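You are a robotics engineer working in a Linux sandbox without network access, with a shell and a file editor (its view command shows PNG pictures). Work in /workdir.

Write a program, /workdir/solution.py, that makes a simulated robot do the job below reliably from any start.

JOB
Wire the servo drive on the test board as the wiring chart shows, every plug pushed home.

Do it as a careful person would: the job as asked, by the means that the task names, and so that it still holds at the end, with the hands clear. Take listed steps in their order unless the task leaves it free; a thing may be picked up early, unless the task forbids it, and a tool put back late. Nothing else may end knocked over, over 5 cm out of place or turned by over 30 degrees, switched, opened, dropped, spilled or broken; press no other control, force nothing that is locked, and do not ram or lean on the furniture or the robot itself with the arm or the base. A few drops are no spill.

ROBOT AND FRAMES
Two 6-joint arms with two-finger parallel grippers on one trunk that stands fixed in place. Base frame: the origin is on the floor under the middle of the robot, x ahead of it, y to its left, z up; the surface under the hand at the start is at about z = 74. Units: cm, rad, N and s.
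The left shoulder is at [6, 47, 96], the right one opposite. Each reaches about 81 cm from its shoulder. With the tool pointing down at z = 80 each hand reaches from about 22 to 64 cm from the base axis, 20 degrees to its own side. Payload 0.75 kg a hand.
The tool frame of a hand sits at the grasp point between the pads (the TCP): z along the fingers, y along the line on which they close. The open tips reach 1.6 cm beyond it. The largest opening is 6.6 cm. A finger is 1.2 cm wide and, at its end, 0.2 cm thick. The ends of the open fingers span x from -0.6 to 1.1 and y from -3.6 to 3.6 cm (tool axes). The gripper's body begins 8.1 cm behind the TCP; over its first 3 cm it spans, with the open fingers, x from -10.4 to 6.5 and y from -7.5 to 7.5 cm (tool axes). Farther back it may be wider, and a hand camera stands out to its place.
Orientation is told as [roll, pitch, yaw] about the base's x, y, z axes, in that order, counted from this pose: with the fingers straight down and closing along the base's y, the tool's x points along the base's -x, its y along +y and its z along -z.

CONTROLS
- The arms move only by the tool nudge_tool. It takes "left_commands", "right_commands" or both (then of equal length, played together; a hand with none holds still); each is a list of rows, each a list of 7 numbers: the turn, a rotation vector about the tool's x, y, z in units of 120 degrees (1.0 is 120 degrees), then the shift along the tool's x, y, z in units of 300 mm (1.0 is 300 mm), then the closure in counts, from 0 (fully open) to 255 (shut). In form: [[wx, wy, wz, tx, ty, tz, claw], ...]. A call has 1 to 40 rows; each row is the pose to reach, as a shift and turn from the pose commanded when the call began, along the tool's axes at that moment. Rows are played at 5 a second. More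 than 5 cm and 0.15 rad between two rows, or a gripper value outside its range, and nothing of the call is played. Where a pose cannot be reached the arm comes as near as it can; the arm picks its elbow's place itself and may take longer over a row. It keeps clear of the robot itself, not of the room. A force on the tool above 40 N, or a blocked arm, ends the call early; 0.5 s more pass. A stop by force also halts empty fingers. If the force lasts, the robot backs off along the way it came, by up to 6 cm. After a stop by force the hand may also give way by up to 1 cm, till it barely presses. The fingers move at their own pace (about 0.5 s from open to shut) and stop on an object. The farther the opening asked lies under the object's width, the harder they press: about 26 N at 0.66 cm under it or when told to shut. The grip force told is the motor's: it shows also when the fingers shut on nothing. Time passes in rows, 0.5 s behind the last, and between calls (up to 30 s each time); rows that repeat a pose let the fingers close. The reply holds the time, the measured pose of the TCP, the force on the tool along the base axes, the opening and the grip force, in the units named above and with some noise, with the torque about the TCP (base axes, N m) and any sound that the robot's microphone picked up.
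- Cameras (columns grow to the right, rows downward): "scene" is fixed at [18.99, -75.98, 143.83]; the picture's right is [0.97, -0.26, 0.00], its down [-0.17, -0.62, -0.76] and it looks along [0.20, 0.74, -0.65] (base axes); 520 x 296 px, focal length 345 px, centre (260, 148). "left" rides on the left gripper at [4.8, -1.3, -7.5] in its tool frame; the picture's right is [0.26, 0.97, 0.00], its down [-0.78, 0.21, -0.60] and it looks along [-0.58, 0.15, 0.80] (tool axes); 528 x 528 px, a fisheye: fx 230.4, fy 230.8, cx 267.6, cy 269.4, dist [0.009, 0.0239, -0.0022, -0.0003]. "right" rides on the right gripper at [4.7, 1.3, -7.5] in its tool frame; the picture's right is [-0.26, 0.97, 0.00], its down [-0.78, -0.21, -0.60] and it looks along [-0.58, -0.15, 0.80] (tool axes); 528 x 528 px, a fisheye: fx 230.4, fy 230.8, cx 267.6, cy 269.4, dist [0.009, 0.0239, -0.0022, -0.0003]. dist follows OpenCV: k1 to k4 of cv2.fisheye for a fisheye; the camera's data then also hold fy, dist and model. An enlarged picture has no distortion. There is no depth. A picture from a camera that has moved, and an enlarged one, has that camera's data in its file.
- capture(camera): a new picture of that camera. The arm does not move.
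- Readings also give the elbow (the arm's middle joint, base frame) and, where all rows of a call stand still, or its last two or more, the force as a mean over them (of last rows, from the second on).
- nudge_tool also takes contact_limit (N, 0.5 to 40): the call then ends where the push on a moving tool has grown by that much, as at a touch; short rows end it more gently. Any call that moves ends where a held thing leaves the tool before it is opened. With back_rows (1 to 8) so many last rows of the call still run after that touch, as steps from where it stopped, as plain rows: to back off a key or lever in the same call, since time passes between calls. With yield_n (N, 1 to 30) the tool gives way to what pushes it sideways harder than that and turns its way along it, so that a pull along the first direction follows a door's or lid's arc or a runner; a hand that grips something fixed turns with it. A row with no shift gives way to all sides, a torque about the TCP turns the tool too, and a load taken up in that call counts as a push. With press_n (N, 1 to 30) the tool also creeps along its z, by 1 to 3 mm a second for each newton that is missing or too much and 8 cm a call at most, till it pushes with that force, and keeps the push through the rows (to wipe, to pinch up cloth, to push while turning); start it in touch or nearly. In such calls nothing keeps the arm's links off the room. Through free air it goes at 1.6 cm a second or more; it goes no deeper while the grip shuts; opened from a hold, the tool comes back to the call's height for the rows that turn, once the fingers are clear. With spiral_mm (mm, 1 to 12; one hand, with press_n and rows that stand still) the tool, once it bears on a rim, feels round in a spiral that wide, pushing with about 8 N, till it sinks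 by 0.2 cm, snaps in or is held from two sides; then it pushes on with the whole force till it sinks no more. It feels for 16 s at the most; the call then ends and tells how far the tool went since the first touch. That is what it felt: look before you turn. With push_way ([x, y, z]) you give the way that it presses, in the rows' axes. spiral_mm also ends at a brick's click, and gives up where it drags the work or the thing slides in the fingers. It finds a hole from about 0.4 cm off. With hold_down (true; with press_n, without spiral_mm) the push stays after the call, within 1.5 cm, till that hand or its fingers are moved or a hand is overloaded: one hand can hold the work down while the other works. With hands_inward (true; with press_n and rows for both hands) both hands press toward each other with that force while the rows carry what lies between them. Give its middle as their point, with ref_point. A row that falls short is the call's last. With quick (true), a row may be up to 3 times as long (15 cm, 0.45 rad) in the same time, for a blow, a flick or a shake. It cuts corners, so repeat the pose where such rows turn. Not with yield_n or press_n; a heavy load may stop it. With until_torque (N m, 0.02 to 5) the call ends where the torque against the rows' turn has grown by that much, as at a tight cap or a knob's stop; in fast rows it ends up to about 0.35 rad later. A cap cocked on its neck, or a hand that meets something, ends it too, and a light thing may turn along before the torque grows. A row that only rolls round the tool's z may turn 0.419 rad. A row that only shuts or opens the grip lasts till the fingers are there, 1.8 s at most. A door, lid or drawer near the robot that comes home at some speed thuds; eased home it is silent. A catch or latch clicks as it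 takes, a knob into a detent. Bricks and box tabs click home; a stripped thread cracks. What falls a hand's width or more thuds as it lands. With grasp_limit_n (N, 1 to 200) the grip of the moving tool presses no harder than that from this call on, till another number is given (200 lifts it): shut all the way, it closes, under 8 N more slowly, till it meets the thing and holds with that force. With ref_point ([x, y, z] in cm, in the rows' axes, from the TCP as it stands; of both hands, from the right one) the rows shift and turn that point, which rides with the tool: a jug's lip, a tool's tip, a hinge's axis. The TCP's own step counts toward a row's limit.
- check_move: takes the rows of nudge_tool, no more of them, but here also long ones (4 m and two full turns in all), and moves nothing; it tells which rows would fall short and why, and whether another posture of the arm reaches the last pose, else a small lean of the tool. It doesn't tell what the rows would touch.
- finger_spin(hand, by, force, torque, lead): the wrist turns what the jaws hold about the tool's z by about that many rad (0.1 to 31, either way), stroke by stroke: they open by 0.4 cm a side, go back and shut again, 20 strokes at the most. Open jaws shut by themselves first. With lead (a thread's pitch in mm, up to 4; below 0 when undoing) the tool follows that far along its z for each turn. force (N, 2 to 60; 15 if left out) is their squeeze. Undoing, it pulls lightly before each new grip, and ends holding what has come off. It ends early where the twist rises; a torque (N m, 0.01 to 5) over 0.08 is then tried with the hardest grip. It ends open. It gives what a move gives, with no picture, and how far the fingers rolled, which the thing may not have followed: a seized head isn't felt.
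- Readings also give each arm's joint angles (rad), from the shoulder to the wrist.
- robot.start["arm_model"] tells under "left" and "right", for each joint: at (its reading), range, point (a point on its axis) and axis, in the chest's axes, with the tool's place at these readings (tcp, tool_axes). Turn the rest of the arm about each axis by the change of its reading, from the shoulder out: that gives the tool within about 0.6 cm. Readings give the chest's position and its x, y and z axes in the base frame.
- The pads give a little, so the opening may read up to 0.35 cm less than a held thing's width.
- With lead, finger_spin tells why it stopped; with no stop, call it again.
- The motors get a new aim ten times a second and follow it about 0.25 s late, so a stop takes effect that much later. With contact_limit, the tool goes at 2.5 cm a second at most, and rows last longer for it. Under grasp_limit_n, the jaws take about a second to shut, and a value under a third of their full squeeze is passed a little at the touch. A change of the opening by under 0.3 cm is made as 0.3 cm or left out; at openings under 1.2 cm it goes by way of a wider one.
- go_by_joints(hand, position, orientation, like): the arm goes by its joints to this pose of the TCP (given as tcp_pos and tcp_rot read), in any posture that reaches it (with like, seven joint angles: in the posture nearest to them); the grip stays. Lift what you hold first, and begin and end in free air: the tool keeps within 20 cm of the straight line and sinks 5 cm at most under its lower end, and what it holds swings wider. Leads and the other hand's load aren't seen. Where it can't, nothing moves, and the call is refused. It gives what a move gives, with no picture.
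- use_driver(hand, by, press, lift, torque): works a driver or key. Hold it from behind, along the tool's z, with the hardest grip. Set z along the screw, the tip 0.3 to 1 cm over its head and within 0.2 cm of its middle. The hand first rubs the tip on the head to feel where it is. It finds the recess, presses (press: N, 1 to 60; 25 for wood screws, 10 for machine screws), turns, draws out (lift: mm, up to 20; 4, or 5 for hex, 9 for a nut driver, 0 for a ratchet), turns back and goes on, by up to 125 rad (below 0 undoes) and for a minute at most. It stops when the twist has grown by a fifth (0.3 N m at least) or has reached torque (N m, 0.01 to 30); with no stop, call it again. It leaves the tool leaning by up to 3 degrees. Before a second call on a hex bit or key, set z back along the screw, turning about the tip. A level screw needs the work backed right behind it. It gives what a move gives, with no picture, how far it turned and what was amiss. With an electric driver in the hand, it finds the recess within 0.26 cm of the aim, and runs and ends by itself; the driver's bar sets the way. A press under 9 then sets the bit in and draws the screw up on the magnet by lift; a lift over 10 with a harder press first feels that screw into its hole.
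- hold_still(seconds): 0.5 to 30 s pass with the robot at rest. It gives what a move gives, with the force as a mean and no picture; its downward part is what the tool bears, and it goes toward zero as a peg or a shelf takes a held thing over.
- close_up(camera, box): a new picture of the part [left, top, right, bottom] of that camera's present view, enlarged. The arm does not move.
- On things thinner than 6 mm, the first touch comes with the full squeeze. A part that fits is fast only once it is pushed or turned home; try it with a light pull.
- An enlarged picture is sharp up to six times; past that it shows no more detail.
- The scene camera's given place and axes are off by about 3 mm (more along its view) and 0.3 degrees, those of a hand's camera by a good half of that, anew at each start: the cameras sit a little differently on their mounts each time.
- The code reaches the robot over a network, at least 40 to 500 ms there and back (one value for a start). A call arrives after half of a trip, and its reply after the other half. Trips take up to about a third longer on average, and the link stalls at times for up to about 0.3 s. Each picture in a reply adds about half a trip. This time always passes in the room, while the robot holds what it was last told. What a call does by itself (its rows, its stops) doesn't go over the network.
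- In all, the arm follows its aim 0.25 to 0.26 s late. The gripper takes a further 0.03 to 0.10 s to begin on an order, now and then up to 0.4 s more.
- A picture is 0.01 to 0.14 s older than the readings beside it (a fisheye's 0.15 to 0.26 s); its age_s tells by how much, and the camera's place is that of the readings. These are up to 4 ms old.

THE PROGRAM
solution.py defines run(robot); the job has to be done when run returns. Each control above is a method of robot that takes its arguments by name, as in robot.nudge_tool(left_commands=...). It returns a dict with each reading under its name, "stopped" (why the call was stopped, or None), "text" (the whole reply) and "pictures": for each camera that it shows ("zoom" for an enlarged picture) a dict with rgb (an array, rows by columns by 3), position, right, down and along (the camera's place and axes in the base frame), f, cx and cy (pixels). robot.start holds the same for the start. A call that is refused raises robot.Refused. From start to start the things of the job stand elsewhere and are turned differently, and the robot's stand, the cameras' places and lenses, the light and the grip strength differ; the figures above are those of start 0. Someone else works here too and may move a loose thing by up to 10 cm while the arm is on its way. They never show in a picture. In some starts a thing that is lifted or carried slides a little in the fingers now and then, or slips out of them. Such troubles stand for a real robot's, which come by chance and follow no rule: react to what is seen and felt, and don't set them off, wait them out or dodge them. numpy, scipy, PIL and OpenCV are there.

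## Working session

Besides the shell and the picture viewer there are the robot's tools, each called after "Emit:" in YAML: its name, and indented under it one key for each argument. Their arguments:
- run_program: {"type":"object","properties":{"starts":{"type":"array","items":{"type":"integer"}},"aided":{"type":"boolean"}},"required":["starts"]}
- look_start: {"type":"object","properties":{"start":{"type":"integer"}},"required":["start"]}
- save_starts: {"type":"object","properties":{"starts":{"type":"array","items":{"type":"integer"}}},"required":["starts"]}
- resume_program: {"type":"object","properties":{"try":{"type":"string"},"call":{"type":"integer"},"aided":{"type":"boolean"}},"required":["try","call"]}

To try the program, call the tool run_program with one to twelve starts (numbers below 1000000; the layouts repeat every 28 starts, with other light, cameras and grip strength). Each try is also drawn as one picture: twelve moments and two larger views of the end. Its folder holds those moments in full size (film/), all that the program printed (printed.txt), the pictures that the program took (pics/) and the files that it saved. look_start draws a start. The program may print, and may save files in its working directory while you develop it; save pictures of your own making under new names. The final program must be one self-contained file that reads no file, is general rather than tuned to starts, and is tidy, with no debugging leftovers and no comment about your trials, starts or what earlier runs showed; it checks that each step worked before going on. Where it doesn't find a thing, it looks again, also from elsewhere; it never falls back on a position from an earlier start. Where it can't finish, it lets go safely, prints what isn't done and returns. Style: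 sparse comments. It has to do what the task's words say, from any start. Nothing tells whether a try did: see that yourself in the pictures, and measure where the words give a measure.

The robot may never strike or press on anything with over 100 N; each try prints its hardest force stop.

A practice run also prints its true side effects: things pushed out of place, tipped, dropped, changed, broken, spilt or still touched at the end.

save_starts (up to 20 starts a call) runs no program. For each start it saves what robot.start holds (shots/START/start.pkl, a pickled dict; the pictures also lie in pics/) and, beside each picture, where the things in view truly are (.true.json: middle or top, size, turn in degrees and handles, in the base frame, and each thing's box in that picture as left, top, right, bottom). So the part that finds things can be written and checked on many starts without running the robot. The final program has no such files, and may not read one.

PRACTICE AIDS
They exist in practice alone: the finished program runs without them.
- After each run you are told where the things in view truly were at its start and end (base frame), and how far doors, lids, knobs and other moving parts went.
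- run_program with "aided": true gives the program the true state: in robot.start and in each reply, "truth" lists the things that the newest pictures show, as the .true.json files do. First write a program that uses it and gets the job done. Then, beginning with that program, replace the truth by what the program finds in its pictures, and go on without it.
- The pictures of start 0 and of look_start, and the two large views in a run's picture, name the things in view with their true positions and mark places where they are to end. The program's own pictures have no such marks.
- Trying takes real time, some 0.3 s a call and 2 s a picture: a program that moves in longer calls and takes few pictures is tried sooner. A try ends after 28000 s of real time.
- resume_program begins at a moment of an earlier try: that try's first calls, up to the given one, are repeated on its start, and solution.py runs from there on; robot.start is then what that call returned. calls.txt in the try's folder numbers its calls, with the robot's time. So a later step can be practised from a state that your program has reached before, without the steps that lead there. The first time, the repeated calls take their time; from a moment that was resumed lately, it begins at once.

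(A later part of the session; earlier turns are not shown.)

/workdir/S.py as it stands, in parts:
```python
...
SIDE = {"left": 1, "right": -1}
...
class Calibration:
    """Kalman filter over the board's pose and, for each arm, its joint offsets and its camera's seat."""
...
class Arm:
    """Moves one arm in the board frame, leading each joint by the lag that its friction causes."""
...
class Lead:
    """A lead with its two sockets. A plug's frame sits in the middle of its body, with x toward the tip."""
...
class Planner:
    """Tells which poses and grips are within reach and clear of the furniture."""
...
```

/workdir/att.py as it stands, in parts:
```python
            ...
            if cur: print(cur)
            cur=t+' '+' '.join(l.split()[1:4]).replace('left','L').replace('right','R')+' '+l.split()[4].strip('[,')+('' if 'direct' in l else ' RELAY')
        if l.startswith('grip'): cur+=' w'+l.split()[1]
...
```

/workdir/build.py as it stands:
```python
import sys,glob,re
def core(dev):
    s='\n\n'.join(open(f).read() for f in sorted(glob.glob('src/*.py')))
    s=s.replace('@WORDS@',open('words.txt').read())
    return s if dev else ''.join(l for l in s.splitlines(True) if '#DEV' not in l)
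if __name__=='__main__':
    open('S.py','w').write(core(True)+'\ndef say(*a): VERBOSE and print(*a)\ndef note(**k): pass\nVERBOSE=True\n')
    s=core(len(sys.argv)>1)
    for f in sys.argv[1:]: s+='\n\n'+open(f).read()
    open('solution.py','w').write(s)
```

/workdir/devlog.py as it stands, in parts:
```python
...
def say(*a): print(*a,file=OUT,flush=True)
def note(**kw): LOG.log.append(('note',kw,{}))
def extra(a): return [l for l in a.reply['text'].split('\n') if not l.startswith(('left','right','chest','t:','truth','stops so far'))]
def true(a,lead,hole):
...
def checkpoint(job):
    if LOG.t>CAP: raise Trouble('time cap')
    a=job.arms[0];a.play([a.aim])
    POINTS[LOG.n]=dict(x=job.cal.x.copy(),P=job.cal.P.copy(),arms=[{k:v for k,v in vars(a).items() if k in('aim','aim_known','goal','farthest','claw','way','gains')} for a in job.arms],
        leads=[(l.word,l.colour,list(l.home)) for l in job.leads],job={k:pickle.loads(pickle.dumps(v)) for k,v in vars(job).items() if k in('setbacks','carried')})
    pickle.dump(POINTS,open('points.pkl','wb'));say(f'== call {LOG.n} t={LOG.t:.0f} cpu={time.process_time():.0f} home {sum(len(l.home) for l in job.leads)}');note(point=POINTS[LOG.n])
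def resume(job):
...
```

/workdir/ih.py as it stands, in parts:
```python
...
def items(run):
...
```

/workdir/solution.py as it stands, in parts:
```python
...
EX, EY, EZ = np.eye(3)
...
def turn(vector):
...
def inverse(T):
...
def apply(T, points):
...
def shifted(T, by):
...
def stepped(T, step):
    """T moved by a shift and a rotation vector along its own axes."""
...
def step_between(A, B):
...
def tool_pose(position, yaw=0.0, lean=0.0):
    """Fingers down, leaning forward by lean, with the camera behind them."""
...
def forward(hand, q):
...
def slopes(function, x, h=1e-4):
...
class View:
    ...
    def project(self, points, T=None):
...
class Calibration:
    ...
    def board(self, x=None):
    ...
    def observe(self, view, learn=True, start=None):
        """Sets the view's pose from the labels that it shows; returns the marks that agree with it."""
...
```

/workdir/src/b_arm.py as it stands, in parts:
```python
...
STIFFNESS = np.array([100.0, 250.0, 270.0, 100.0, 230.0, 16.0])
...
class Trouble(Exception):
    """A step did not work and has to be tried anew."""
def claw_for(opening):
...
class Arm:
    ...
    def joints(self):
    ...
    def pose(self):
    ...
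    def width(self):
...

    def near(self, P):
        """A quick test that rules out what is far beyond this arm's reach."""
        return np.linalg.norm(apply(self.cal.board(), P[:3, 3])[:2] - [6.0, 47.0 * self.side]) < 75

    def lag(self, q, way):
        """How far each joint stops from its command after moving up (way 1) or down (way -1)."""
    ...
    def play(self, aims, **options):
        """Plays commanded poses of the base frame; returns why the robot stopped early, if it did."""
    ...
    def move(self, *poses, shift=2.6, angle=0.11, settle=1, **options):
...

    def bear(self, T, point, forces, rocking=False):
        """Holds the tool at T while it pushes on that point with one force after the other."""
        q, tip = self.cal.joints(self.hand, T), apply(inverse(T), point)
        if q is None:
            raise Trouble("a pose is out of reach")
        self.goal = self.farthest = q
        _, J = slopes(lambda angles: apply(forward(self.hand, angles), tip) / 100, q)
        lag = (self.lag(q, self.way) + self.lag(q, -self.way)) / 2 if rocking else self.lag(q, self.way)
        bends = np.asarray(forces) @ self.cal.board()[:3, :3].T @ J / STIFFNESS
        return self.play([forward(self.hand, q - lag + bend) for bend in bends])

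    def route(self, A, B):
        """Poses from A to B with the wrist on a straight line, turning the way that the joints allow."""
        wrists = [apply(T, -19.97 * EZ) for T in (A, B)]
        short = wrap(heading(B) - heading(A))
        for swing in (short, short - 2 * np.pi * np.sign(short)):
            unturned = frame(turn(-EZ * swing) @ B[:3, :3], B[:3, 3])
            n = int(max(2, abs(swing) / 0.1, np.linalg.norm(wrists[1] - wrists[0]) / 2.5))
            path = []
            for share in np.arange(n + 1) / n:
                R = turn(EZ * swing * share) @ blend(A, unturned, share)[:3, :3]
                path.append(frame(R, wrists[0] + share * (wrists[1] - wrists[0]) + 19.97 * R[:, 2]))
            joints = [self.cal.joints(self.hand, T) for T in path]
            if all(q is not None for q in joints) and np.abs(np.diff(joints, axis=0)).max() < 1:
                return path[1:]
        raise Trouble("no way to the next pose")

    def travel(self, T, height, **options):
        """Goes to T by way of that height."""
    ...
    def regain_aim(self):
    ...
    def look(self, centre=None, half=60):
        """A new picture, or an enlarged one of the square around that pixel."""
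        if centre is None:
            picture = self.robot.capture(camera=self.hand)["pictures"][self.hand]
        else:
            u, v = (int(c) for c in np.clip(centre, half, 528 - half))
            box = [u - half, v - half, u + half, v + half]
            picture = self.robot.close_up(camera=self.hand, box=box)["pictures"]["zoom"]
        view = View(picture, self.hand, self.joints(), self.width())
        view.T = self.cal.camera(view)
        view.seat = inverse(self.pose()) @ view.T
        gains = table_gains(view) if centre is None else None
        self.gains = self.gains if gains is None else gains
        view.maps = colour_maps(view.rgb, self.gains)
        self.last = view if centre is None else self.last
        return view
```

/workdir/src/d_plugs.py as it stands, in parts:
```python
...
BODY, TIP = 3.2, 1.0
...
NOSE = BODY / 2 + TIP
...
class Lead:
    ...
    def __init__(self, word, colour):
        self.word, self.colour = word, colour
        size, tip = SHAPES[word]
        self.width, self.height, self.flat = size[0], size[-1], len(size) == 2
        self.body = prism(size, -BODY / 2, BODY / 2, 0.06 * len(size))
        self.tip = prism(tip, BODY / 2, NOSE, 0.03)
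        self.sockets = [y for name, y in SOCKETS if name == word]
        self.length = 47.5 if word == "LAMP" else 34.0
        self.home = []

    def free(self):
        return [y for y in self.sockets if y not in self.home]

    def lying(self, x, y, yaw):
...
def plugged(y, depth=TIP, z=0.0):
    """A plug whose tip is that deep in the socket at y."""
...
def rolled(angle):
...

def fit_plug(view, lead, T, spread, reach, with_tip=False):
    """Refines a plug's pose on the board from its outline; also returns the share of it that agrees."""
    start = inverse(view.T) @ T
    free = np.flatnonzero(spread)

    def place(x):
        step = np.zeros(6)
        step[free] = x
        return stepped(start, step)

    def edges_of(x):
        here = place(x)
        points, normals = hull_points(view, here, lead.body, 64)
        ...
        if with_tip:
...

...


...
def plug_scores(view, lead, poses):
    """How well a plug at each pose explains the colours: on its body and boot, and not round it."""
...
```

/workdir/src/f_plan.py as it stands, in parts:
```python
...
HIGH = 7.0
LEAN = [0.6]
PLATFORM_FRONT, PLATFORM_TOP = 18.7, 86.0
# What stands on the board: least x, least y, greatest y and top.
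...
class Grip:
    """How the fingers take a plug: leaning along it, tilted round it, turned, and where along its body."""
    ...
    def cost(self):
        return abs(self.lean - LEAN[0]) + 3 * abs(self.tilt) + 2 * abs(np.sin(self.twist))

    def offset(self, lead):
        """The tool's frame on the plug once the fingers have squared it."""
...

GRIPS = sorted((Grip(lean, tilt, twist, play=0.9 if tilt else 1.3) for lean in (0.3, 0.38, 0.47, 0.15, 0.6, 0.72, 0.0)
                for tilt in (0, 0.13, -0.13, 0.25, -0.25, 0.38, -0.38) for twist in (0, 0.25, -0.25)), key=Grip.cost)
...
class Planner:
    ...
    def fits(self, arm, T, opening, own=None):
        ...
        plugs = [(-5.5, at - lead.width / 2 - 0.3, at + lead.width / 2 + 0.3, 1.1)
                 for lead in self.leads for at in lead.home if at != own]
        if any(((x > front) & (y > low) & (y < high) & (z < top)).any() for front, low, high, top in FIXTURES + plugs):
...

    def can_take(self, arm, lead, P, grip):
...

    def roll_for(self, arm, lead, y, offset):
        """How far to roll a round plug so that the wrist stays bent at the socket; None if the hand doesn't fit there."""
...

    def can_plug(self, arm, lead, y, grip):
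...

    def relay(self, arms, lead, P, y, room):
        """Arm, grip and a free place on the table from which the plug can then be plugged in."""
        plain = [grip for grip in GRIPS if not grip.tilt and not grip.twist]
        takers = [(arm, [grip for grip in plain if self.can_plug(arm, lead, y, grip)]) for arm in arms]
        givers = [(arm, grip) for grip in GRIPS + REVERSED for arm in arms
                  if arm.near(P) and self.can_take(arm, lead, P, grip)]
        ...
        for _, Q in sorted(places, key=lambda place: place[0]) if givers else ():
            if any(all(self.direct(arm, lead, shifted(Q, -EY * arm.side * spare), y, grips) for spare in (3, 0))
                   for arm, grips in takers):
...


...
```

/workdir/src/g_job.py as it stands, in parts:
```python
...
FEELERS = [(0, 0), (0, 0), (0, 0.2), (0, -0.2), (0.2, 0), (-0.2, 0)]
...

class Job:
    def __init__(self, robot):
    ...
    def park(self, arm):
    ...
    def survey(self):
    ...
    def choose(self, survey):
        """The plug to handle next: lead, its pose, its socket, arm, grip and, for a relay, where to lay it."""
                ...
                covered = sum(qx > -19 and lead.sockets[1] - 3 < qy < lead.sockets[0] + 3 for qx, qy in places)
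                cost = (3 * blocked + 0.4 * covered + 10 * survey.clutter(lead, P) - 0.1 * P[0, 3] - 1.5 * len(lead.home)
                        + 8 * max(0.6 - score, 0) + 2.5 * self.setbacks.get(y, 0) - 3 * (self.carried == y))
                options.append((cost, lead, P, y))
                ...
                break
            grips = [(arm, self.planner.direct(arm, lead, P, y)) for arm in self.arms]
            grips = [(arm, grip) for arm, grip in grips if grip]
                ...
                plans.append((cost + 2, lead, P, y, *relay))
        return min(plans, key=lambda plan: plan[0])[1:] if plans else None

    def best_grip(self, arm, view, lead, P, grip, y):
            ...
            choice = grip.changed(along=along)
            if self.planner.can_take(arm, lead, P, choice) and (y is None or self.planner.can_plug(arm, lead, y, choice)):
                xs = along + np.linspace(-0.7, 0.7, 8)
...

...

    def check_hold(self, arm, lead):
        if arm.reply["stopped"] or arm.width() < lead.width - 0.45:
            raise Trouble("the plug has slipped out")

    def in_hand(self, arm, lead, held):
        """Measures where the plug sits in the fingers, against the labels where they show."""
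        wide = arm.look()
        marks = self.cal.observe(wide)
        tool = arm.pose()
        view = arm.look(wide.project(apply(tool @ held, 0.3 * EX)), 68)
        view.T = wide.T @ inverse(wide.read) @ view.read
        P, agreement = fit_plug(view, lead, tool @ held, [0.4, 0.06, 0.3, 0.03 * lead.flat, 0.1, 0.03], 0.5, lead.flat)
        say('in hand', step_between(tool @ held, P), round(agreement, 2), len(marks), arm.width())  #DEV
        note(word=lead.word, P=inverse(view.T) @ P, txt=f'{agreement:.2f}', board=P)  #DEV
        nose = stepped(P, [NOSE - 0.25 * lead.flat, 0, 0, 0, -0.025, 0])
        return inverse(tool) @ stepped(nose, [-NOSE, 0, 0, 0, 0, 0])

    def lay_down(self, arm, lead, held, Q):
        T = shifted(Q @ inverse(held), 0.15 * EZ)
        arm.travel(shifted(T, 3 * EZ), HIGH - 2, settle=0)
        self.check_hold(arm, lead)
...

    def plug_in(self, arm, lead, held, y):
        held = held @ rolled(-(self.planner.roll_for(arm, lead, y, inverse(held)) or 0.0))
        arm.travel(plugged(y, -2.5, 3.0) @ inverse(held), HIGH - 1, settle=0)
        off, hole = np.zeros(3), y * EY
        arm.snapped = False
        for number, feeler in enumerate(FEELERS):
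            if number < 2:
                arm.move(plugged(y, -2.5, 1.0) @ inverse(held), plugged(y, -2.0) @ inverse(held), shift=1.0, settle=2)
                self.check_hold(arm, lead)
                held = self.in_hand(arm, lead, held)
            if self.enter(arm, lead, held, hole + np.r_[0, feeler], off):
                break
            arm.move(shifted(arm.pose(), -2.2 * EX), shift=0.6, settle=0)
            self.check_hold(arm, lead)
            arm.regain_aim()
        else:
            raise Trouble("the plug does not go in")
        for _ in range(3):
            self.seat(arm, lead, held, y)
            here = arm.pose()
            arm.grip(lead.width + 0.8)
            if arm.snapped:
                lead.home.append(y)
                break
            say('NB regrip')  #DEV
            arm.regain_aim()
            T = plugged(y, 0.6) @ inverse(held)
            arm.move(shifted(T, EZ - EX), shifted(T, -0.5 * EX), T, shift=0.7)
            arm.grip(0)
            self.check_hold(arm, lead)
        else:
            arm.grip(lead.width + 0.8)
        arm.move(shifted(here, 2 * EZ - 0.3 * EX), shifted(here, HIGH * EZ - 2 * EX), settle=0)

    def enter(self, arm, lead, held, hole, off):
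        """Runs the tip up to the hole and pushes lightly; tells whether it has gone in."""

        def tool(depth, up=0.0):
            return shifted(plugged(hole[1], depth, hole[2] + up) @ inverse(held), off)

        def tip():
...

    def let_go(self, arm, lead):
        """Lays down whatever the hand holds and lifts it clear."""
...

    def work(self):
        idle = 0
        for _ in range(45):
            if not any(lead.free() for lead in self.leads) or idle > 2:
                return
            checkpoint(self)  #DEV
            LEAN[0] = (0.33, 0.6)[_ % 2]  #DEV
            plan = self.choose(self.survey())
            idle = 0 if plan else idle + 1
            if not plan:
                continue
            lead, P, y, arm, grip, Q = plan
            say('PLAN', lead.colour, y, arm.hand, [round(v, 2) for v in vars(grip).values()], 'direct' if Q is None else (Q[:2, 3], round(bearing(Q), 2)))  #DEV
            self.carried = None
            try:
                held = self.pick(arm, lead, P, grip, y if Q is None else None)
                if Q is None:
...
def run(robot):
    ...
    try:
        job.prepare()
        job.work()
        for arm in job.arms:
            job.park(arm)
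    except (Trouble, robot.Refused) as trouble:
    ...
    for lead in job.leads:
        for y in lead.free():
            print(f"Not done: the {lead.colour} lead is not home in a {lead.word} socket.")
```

View /workdir/v/a.png

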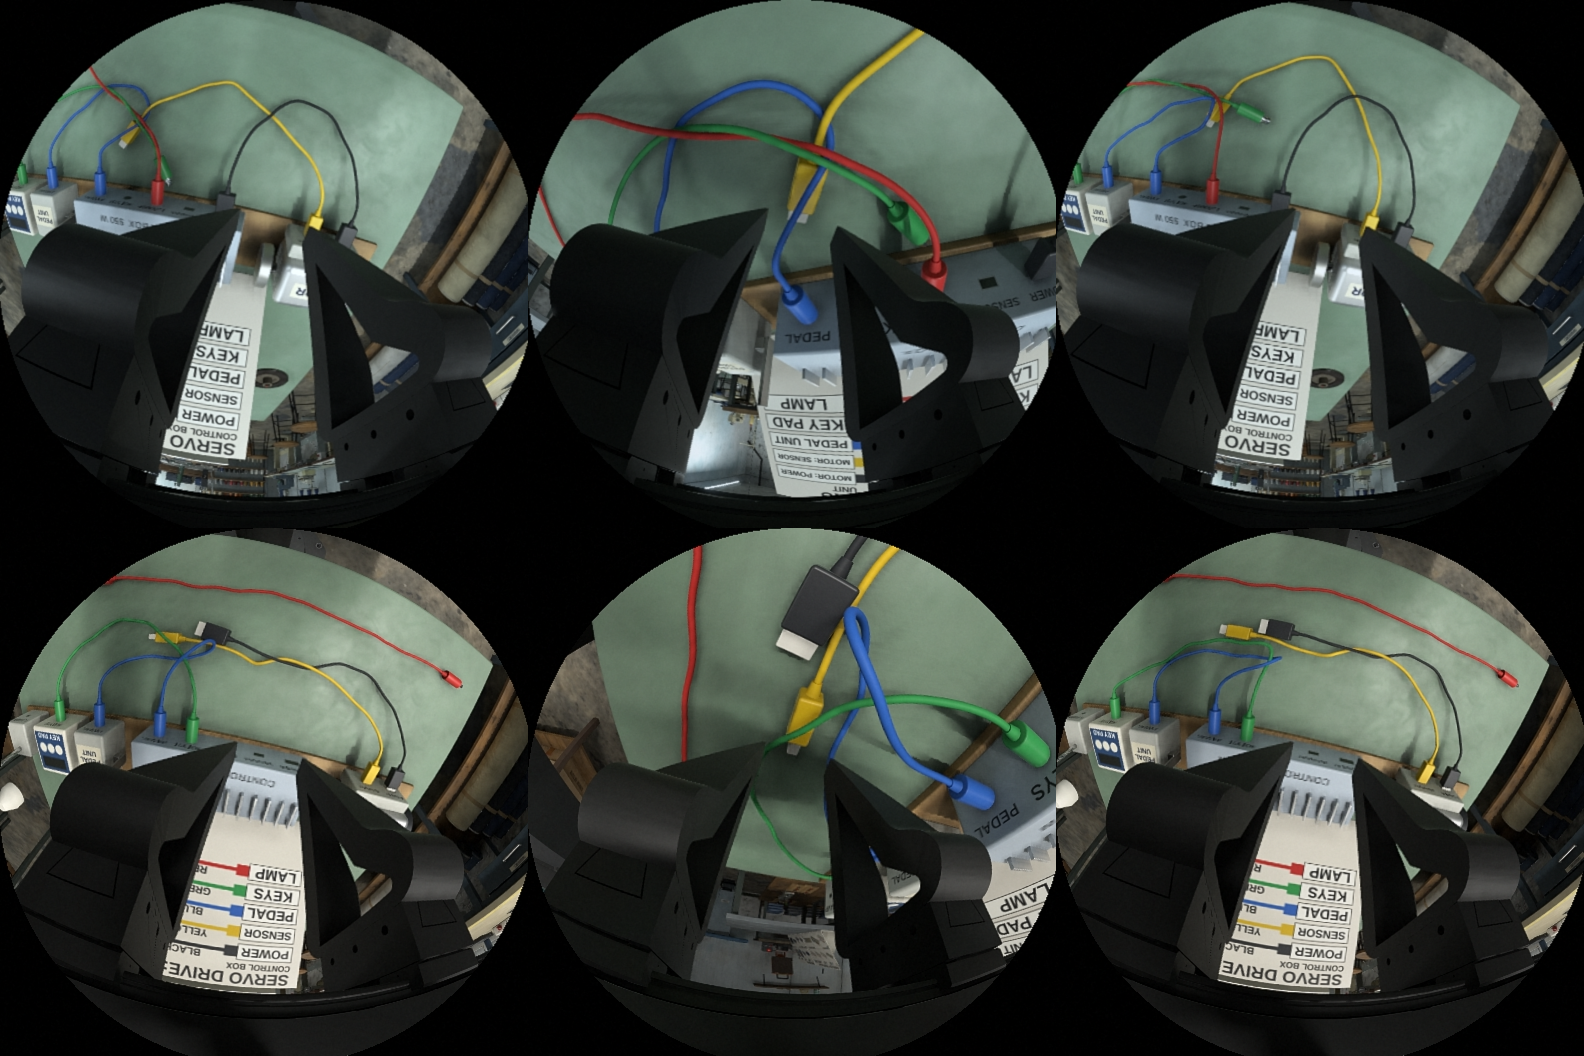

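```bash
cd /workdir && python3 - <<'E'
import re
def sub(f,a,b,n=1):
    s=open(f).read();assert s.count(a)>=1,(f,a);open(f,'w').write(s.replace(a,b) if n==0 else s.replace(a,b,n))
# arm
s=open('src/b_arm.py').read()
a=s.index('    def bear(');b=s.index('    def route(')
s=s[:a]+'''    def bear(self, T, point, force):
        """Holds the tool at T while it pushes on that point with that force."""
        q, tip = self.cal.joints(self.hand, T), apply(inverse(T), point)
        if q is None:
            raise Trouble("a pose is out of reach")
        self.goal = self.farthest = q
        _, J = slopes(lambda angles: apply(forward(self.hand, angles), tip) / 100, q)
        bend = J.T @ self.cal.board()[:3, :3] @ force / STIFFNESS
        return self.play([forward(self.hand, q - self.lag(q, self.way) + bend)] * 2)

'''+s[b:]
s=s.replace('''    def near(self, P):''','''    def extension(self, T):
        """The distance from shoulder to wrist."""
        return np.linalg.norm(apply(self.cal.board() @ T, -19.97 * EZ) - [6.0, 47.0 * self.side, 96.0])

    def near(self, P):''')
s=s.replace('''        self.last = view if centre is None else self.last
        return view
''','''        self.last = view if centre is None else self.last
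        return view

    def zoom(self, wide, point, half):
        """An enlarged picture round a point, placed like the wide one that was just taken."""
        view = self.look(wide.project(point), half)
        view.T = wide.T @ inverse(wide.read) @ view.read
        return view
''')
open('src/b_arm.py','w').write(s)
# plugs
sub('src/d_plugs.py','''        self.home = []

    def free(self):
        return [y for y in self.sockets if y not in self.home]
''','''        self.filled = {}  # for each socket with a plug in it: whether that is home

    def free(self):
        return [y for y in self.sockets if y not in self.filled]
''')
sub('src/d_plugs.py','def fit_plug(view, lead, T, spread, reach, with_tip=False):','def fit_plug(view, lead, T, spread, reach, with_tip=False, pivot=0.0):')
sub('src/d_plugs.py','''        return stepped(start, step)
''','''        step[:3] += pivot * (EX - turn(step[3:])[:, 0])
        return stepped(start, step)
''')
s=open('src/f_plan.py').read()
s=s.replace('lead.home','lead.filled').replace('LEAN = [0.6]\n','').replace('abs(self.lean - LEAN[0])','abs(self.lean - 0.5)')
s=s.replace('(0.3, 0.38, 0.47, 0.15, 0.6, 0.72, 0.0)','(0.0, 0.15, 0.3, 0.4, 0.5, 0.6, 0.72)')
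a=s.index('    def roll_for(');b=s.index('    def relay(')
s=s[:a]+'''    def pushing(self, arm, lead, y, offset):
        """Cost and roll of the plug with which this arm best pushes it in at y; the cost is infinite if it can't."""
        choices = [(np.inf, 0.0)]
        for roll in (0.0,) if lead.flat else (0.0, 0.15 * arm.side, 0.3 * arm.side):
            poses = [plugged(y, depth, z) @ rolled(roll) @ offset for depth, z in ((TIP, 0), (-2.5, 0), (0, HIGH))]
            cost = 0.02 * max(arm.extension(poses[0]) - 50, 0) ** 2 + abs(roll) + 4 * max(0.28 - offset[0, 2], 0)
            if cost < min(choices)[0] and all(
                    self.fits(arm, T, lead.width + 0.8, y) and self.cal.joints(arm.hand, T)[4] > 0.25 for T in poses):
                choices.append((cost, roll))
        return min(choices)

    def cost(self, arm, lead, y, grip):
        return grip.cost() + self.pushing(arm, lead, y, grip.offset(lead))[0]

    def direct(self, arm, lead, P, y, grips=GRIPS):
        """Cost and best grip for this arm to both take the plug and push it into the socket at y."""
        best = (np.inf, None)
        for grip in grips if arm.near(P) and arm.near(plugged(y)) else ():
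            if grip.cost() < best[0] and self.can_take(arm, lead, P, grip):
                best = min(best, (self.cost(arm, lead, y, grip), grip), key=lambda choice: choice[0])
        return best

'''+s[b:]
s=s.replace('''        takers = [(arm, [grip for grip in plain if self.can_plug(arm, lead, y, grip)]) for arm in arms]
''','''        costs = {(arm, grip): self.cost(arm, lead, y, grip) for arm in arms for grip in plain}
        takers = [(arm, [grip for grip in plain if costs[arm, grip] < min(costs.values()) + 0.4]) for arm in arms]
''').replace('all(self.direct(arm, lead, shifted(Q, -EY * arm.side * spare), y, grips) for spare in (3, 0))','all(self.direct(arm, lead, shifted(Q, -EY * arm.side * spare), y, grips)[1] for spare in (3, 0))')
open('src/f_plan.py','w').write(s)

s=open('src/g_job.py').read()
s=re.sub(r'# Sideways and upward forces.*\nROCKING.*\n','',s)
s=s.replace('cost = (3 * blocked + 0.4 * covered','cost = (3 * blocked + 0.7 * covered').replace('1.5 * len(lead.home)','3 * len(lead.filled)').replace('2.5 * self.setbacks.get(y, 0)','0.5 * self.setbacks.get(y, 0) ** 2')
a=s.index('            grips = [(arm, self.planner.direct');b=s.index('        return min(plans, key')
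s=s[:a]+'''            effort, grip, arm = min(((*self.planner.direct(arm, lead, P, y), arm) for arm in self.arms), key=lambda c: c[0])
            easiest = min(self.planner.cost(arm, lead, y, Grip(lean)) for arm in self.arms for lean in (0.3, 0.5, 0.72))
            say('   effort', y, round(effort, 2), round(easiest, 2))  #DEV
            if effort > easiest + 1 + 2 * (self.carried == y) and (relay := self.planner.relay(self.arms, lead, P, y, survey.room)):
                plans.append((cost + 2, lead, P, y, *relay))
            elif grip:
                plans.append((cost + effort - easiest, lead, P, y, arm, grip, None))
'''+s[b:]
s=s.replace('(y is None or self.planner.can_plug(arm, lead, y, choice))','(y is None or self.planner.cost(arm, lead, y, choice) < np.inf)')
a=s.index('    def check_hold(');b=s.index('    def lay_down(')
s=s[:a]+'''    def check_hold(self, arm, lead):
        if arm.width() < lead.width - 0.45:
            raise Trouble("the plug has slipped out")
        if arm.reply["stopped"]:
            raise Trouble("the hand was stopped")

    def in_hand(self, arm, lead, held):
        """Measures where the plug sits in the fingers, against the labels where they show."""
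        wide = arm.look()
        marks = self.cal.observe(wide)
        tool = arm.pose()
        view = arm.zoom(wide, apply(tool @ held, 0.3 * EX), 68)
        P, agreement = fit_plug(view, lead, tool @ held, [0.4, 0.06, 0.3, 0.03 * lead.flat, 0.1, 0.03], 0.5, lead.flat)
        say('in hand', step_between(tool @ held, P), round(agreement, 2), len(marks), arm.width())  #DEV
        note(word=lead.word, P=inverse(view.T) @ P, txt=f'{agreement:.2f}', board=P)  #DEV
        pitch = step_between(tool @ held, P)[4]
        nose = stepped(P, [NOSE - 0.25 * lead.flat, 0, 0, 0, EXP['bias'] - 0.43 * pitch, 0])
        return inverse(tool) @ stepped(nose, [-NOSE, 0, 0, 0, 0, 0])

'''+s[b:]
a=s.index('    def plug_in(');b=s.index('    def let_go(')
s=s[:a]+'''    def plug_in(self, arm, lead, held, y):
        held = taken = held @ rolled(-self.planner.pushing(arm, lead, y, inverse(held))[1])
        arm.travel(plugged(y, -2.5, 3.0) @ inverse(held), HIGH - 1, settle=0)
        off = np.zeros(3)
        arm.snapped = False
        EXP.update(bias=RNG.choice([0.02, 0.045, 0.07]), sink=RNG.choice([0, 0.1, 0.2]))  #DEV
        say('EXP', EXP, round(arm.extension(plugged(y) @ inverse(held)), 1))  #DEV
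        for number, feeler in enumerate(FEELERS):
            if number < 2:
                arm.move(plugged(y, -2.5, 1.0) @ inverse(held), plugged(y, -2.0) @ inverse(held), shift=1.0, settle=2)
                self.check_hold(arm, lead)
                held = self.in_hand(arm, lead, taken)
            hole = y * EY + np.r_[0, feeler]
            if self.enter(arm, lead, held, hole, off):
                break
            arm.move(shifted(arm.pose(), -2.2 * EX), shift=0.6, settle=0)
            self.check_hold(arm, lead)
            arm.regain_aim()
        else:
            raise Trouble("the plug does not go in")
        self.seat(arm, lead, held, y, hole, off)

    def enter(self, arm, lead, held, hole, off):
        """Runs the tip up to the hole and pushes lightly; tells whether it has gone in."""

        def tool(depth, up=0.0):
            return shifted(plugged(hole[1], depth, hole[2] + up) @ inverse(held), off)

        def tip():
            return apply(arm.pose() @ held, NOSE * EX) - hole

        for _ in range(4):
            arm.move(tool(-2.5, 1.0), tool(-1.5), tool(-0.35), shift=0.7)
            miss = tip() * [0, 1, 1]
            say('  run', tip(), true(arm, lead, hole))  #DEV
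            if np.abs(miss).max() < 0.08:
                break
            off -= miss * (1 if np.abs(miss).max() > 0.15 else 0.5)
        arm.move(tool(0.2), shift=0.3)
        say('  in', tip(), true(arm, lead, hole))  #DEV
        for force, least in ((4, -1), (8, 0.08), (12, 0.15), (15, 0.25)):
            stopped = arm.bear(tool(0.3), hole, force * EX)
            say(f'  E{force}', tip(), np.round(arm.force()), true(arm, lead, hole), extra(arm) or '')  #DEV
            if stopped or not least < tip()[0] < 0.3:
                break
        say('enter', force, round(tip()[0], 2))  #DEV
        return arm.snapped or tip()[0] > 0.25

    def seat(self, arm, lead, held, y, hole, off):
        """Pushes ever harder, holding the plug's rear from rising, till it snaps home; then lets go."""

        def at(x):
            return apply(arm.pose() @ held, x * EX) - hole

        lead.filled[y] = False
        for force in range(12, 40, 3):
            if arm.snapped or not arm.aim_known or at(NOSE)[0] > TIP + 0.5:
                break
            off = off - 0.6 * (at(-0.5) + EXP['sink'] * EZ) * [0, 1, 1]
            arm.bear(shifted(plugged(hole[1], min(at(NOSE)[0], TIP), hole[2]) @ inverse(held), off), hole, force * EX)
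            say(f'  F{force}', at(NOSE), at(-0.5)[1:], np.round(arm.force()), true(arm, lead, hole), extra(arm) or '')  #DEV
            used = force  #DEV
        say('push', locals().get('used', 0), round(at(NOSE)[0], 2), 'SNAP' * arm.snapped)  #DEV
        if arm.aim_known:
            arm.bear(arm.pose(), hole, 0 * EX)
        here = arm.pose()
        arm.grip(lead.width + 1.3)
        arm.move(shifted(here, 2 * EZ - 0.3 * EX), shifted(here, HIGH * EZ - 2 * EX), settle=0)
        lead.filled[y] = arm.snapped
        say('left', true(arm, lead, hole), arm.snapped)  #DEV

    def examine(self, arm, wide, lead, y):
        """The pose of the plug in the socket at y; None if there is none."""
        view = arm.zoom(wide, [-1.8, y, 0], 60)
        P, agreement = fit_plug(view, lead, plugged(y, 0.8), [0.4, 0.03, 0.03, 0, 0.05, 0.04], 0.5, pivot=NOSE)
        score = plug_scores(view, lead, P[None])[0]
        say('examine', lead.colour, y, lead.filled.get(y), step_between(plugged(y), P), round(agreement, 2), round(score, 2), true(arm, lead, y * EY))  #DEV
        note(word=lead.word, P=inverse(view.T) @ P, txt=f'{agreement:.2f} {score:.2f}', socket=y)  #DEV
        return P if agreement > 0.3 else None

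    def reseat(self, lead, y):
        """Takes hold of a plug that stands proud of its socket and pushes it home."""
        tries = self.setbacks[y] = self.setbacks.get(y, 0) + 1
        along = RNG.choice([-0.55, -2.35])
        EXP.update(sink=RNG.choice([0, 0.1, 0.2]))  #DEV
        choices = [(self.planner.cost(arm, lead, y, grip) + 0.3 * RNG.random(), arm, grip) for arm in self.arms
                   for grip in (Grip(lean, along=along, gap=0.1) for lean in (0.4, 0.5, 0.6, 0.72))]
        _, arm, grip = min(choices, key=lambda choice: choice[0])
        say('PLAN', lead.colour, y, arm.hand, [round(v, 2) for v in vars(grip).values()], 'direct RESEAT', EXP)  #DEV
        held = inverse(rolled(self.planner.pushing(arm, lead, y, grip.offset(lead))[1]) @ grip.offset(lead))
        arm.claw, arm.snapped = claw_for(lead.width + 1.3), False
        arm.travel(plugged(y, -1.0, 4.0) @ inverse(held), HIGH, settle=2)
        wide = arm.look()
        self.cal.observe(wide)
        P = self.examine(arm, wide, lead, y)
        if P is None:
            del lead.filled[y]
            return self.park(arm)
        depth, off = apply(P, NOSE * EX)[0], np.zeros(3)
        for _ in range(3):
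            arm.move(*(shifted(plugged(y, depth - back, up) @ inverse(held), off) for back, up in ((0.8, 1.5), (0.8, 0), (0, -EXP['sink']))), shift=0.7)
            miss = (apply(arm.pose() @ held, -0.5 * EX) - y * EY + EXP['sink'] * EZ) * [0, 1, 1]
            say('  run', miss, true(arm, lead, y * EY))  #DEV
            if np.abs(miss).max() < 0.08:
                break
            off -= miss
        arm.grip(0)
        say('grip', arm.width(), arm.reply['stopped'], true(arm, lead, y * EY))  #DEV
        self.seat(arm, lead, held, y, y * EY, off)
        self.park(arm)

    def inspect(self):
        """Looks at each socket from close by and notes what is in it."""
        for lead, y in sorted(((lead, y) for lead in self.leads for y in lead.sockets), key=lambda pair: pair[1]):
            T = tool_pose([-6, y, HIGH], 0, 0.5)
            arm = min(self.arms, key=lambda arm: arm.extension(T))
            if arm.partner.pose()[2, 3] < 15:
                self.park(arm.partner)
            arm.claw = claw_for(4.0)
            arm.travel(T, HIGH, settle=2)
            wide = arm.look()
            self.cal.observe(wide)
            self.examine(arm, wide, lead, y)
        self.park(arm)

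'''+s[b:]
a=s.index('    def work(');b=s.index('            plan = self.choose(')
s=s[:a]+'''    def work(self):
        idle = 0
        for _ in range(45):
            checkpoint(self)  #DEV
            proud = [(lead, y) for lead in self.leads for y, home in lead.filled.items() if not home and self.setbacks.get(y, 0) < 4]
            if proud:
                try:
                    self.reseat(*proud[0])
                except (Trouble, self.robot.Refused) as trouble:
                    say('TROUBLE', trouble)  #DEV
                    for arm in self.arms:
                        self.park(arm)
                continue
            if not any(lead.free() for lead in self.leads) or idle > 2:
                return
'''+s[b:]
s=s.replace('''        job.work()
''','''        job.work()
        job.inspect()
''').replace('''        for y in lead.free():
            print(f"Not done: the {lead.colour} lead is not home in a {lead.word} socket.")''','''        for y in lead.sockets:
            if not lead.filled.get(y):
                print(f"Not done: the {lead.colour} lead is not home in a {lead.word} socket.")''')
s=s.replace('class Job:','EXP, RNG = {}, np.random.default_rng()\n\n\nclass Job:')
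open('src/g_job.py','w').write(s)
s=open('devlog.py').read()
s=s.replace('list(l.home)','dict(l.filled)').replace('sum(len(l.home) for l in job.leads)','sum(sum(l.filled.values()) for l in job.leads)').replace('.home=h','.filled=h').replace('CAP=750','CAP=1000')
open('devlog.py','w').write(s)
s=open('att.py').read()
s=s.replace("('' if 'direct' in l else ' RELAY')","('' if 'direct' in l else ' RELAY')+(' RESEAT'+l.split()[7].strip(',') if 'RESEAT' in l else '')")
open('att.py','w').write(s)
E
grep -n "home" src/*.py | cut -c1-140; python3 build.py devlog.py && python3 -m pyflakes solution.py 2>/dev/null; python3 -c "import S"
```

```text
src/d_plugs.py:39:        self.filled = {}  # for each socket with a plug in it: whether that is home
src/g_job.py:223:        """Pushes ever harder, holding the plug's rear from rising, till it snaps home; then lets go."""
src/g_job.py:255:        """Takes hold of a plug that stands proud of its socket and pushes it home."""
src/g_job.py:313:            proud = [(lead, y) for lead in self.leads for y, home in lead.filled.items() if not home and self.setbacks.get(
src/g_job.py:361:                print(f"Not done: the {lead.colour} lead is not home in a {lead.word} socket.")
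```

```bash
cd /workdir && sed -i 's/RNG.choice(\[-0.55, -2.35\])/RNG.choice([-0.55, -2.9])/' src/g_job.py && python3 build.py devlog.py && python3 - <<'E'
import S,numpy as np,time
cal=S.Calibration();cal.x[:2]=50,3
pl=S.Planner(cal)
class R: start={h+'_tcp_pos':[35,7*s,101] for h,s in S.SIDE.items()}
R.start.update({h+'_tcp_rot':[0,0,0] for h in S.SIDE});R.start.update({h+'_joint angles':[0.9,0.5,0,1,0,1.6,0.9] for h in S.SIDE})
arms=[S.Arm(R,h,cal) for h in S.SIDE]
for bx,by in ((46,-5),(50,3),(53,-7),(53,5),(55,14)):
  cal.x[:2]=bx,by;print(bx,by)
  for w,y in S.SOCKETS:
    l=S.Lead(w,'red')
    print('  ',y,*[a.hand[0]+' '+' '.join(f'{pl.cost(a,l,y,S.Grip(le)):.1f}' for le in (0.15,0.3,0.5,0.72)) for a in arms],sep=' | ') if by in(3,-7,5) else None
E
```

```text
46 -5
50 3
   | 25.87 | l 0.9 0.2 0.0 0.2 | r inf inf inf inf
   | 20.87 | l 0.9 0.2 0.0 0.2 | r inf inf inf inf
   | 9.2 | l 1.0 0.2 0.0 0.2 | r inf inf inf inf
   | 4.6 | l 1.5 0.5 0.0 0.2 | r inf inf inf inf
   | 0.0 | l 2.5 1.2 0.4 0.3 | r inf inf inf 1.4
   | -4.6 | l inf inf 1.4 1.0 | r inf 1.5 0.7 0.5
   | -9.2 | l inf inf inf inf | r 1.8 0.6 0.1 0.2
   | -19.12 | l inf inf inf inf | r 0.9 0.2 0.0 0.2
   | -27.09 | l inf inf inf inf | r inf 0.5 0.0 0.2
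   | -35.53 | l inf inf inf inf | r inf inf 0.1 0.2
53 -7
   | 25.87 | l 0.9 0.2 0.0 0.2 | r inf inf inf inf
   | 20.87 | l 1.2 0.2 0.0 0.2 | r inf inf inf inf
   | 9.2 | l inf 2.0 1.0 0.7 | r inf inf inf 1.6
   | 4.6 | l inf inf inf 1.7 | r inf 2.0 0.9 0.6
   | 0.0 | l inf inf inf inf | r 2.2 0.9 0.2 0.2
   | -4.6 | l inf inf inf inf | r 1.4 0.4 0.0 0.2
   | -9.2 | l inf inf inf inf | r 1.0 0.2 0.0 0.2
   | -19.12 | l inf inf inf inf | r 0.9 0.2 0.0 0.2
   | -27.09 | l inf inf inf inf | r inf 0.5 0.1 0.2
   | -35.53 | l inf inf inf inf | r inf inf 0.1 0.4
53 5
   | 25.87 | l 0.9 0.2 0.0 0.2 | r inf inf inf inf
   | 20.87 | l 0.9 0.2 0.0 0.2 | r inf inf inf inf
   | 9.2 | l 1.1 0.2 0.0 0.2 | r inf inf inf inf
   | 4.6 | l 1.7 0.6 0.0 0.2 | r inf inf inf inf
   | 0.0 | l 2.7 1.3 0.5 0.3 | r inf inf inf inf
   | -4.6 | l inf inf 1.4 1.0 | r inf inf 1.7 1.2
   | -9.2 | l inf inf inf inf | r inf 1.5 0.6 0.4
   | -19.12 | l inf inf inf inf | r 1.1 0.2 0.0 0.2
   | -27.09 | l inf inf inf inf | r inf 0.5 0.0 0.2
   | -35.53 | l inf inf inf inf | r inf inf 0.0 0.2
55 14
```

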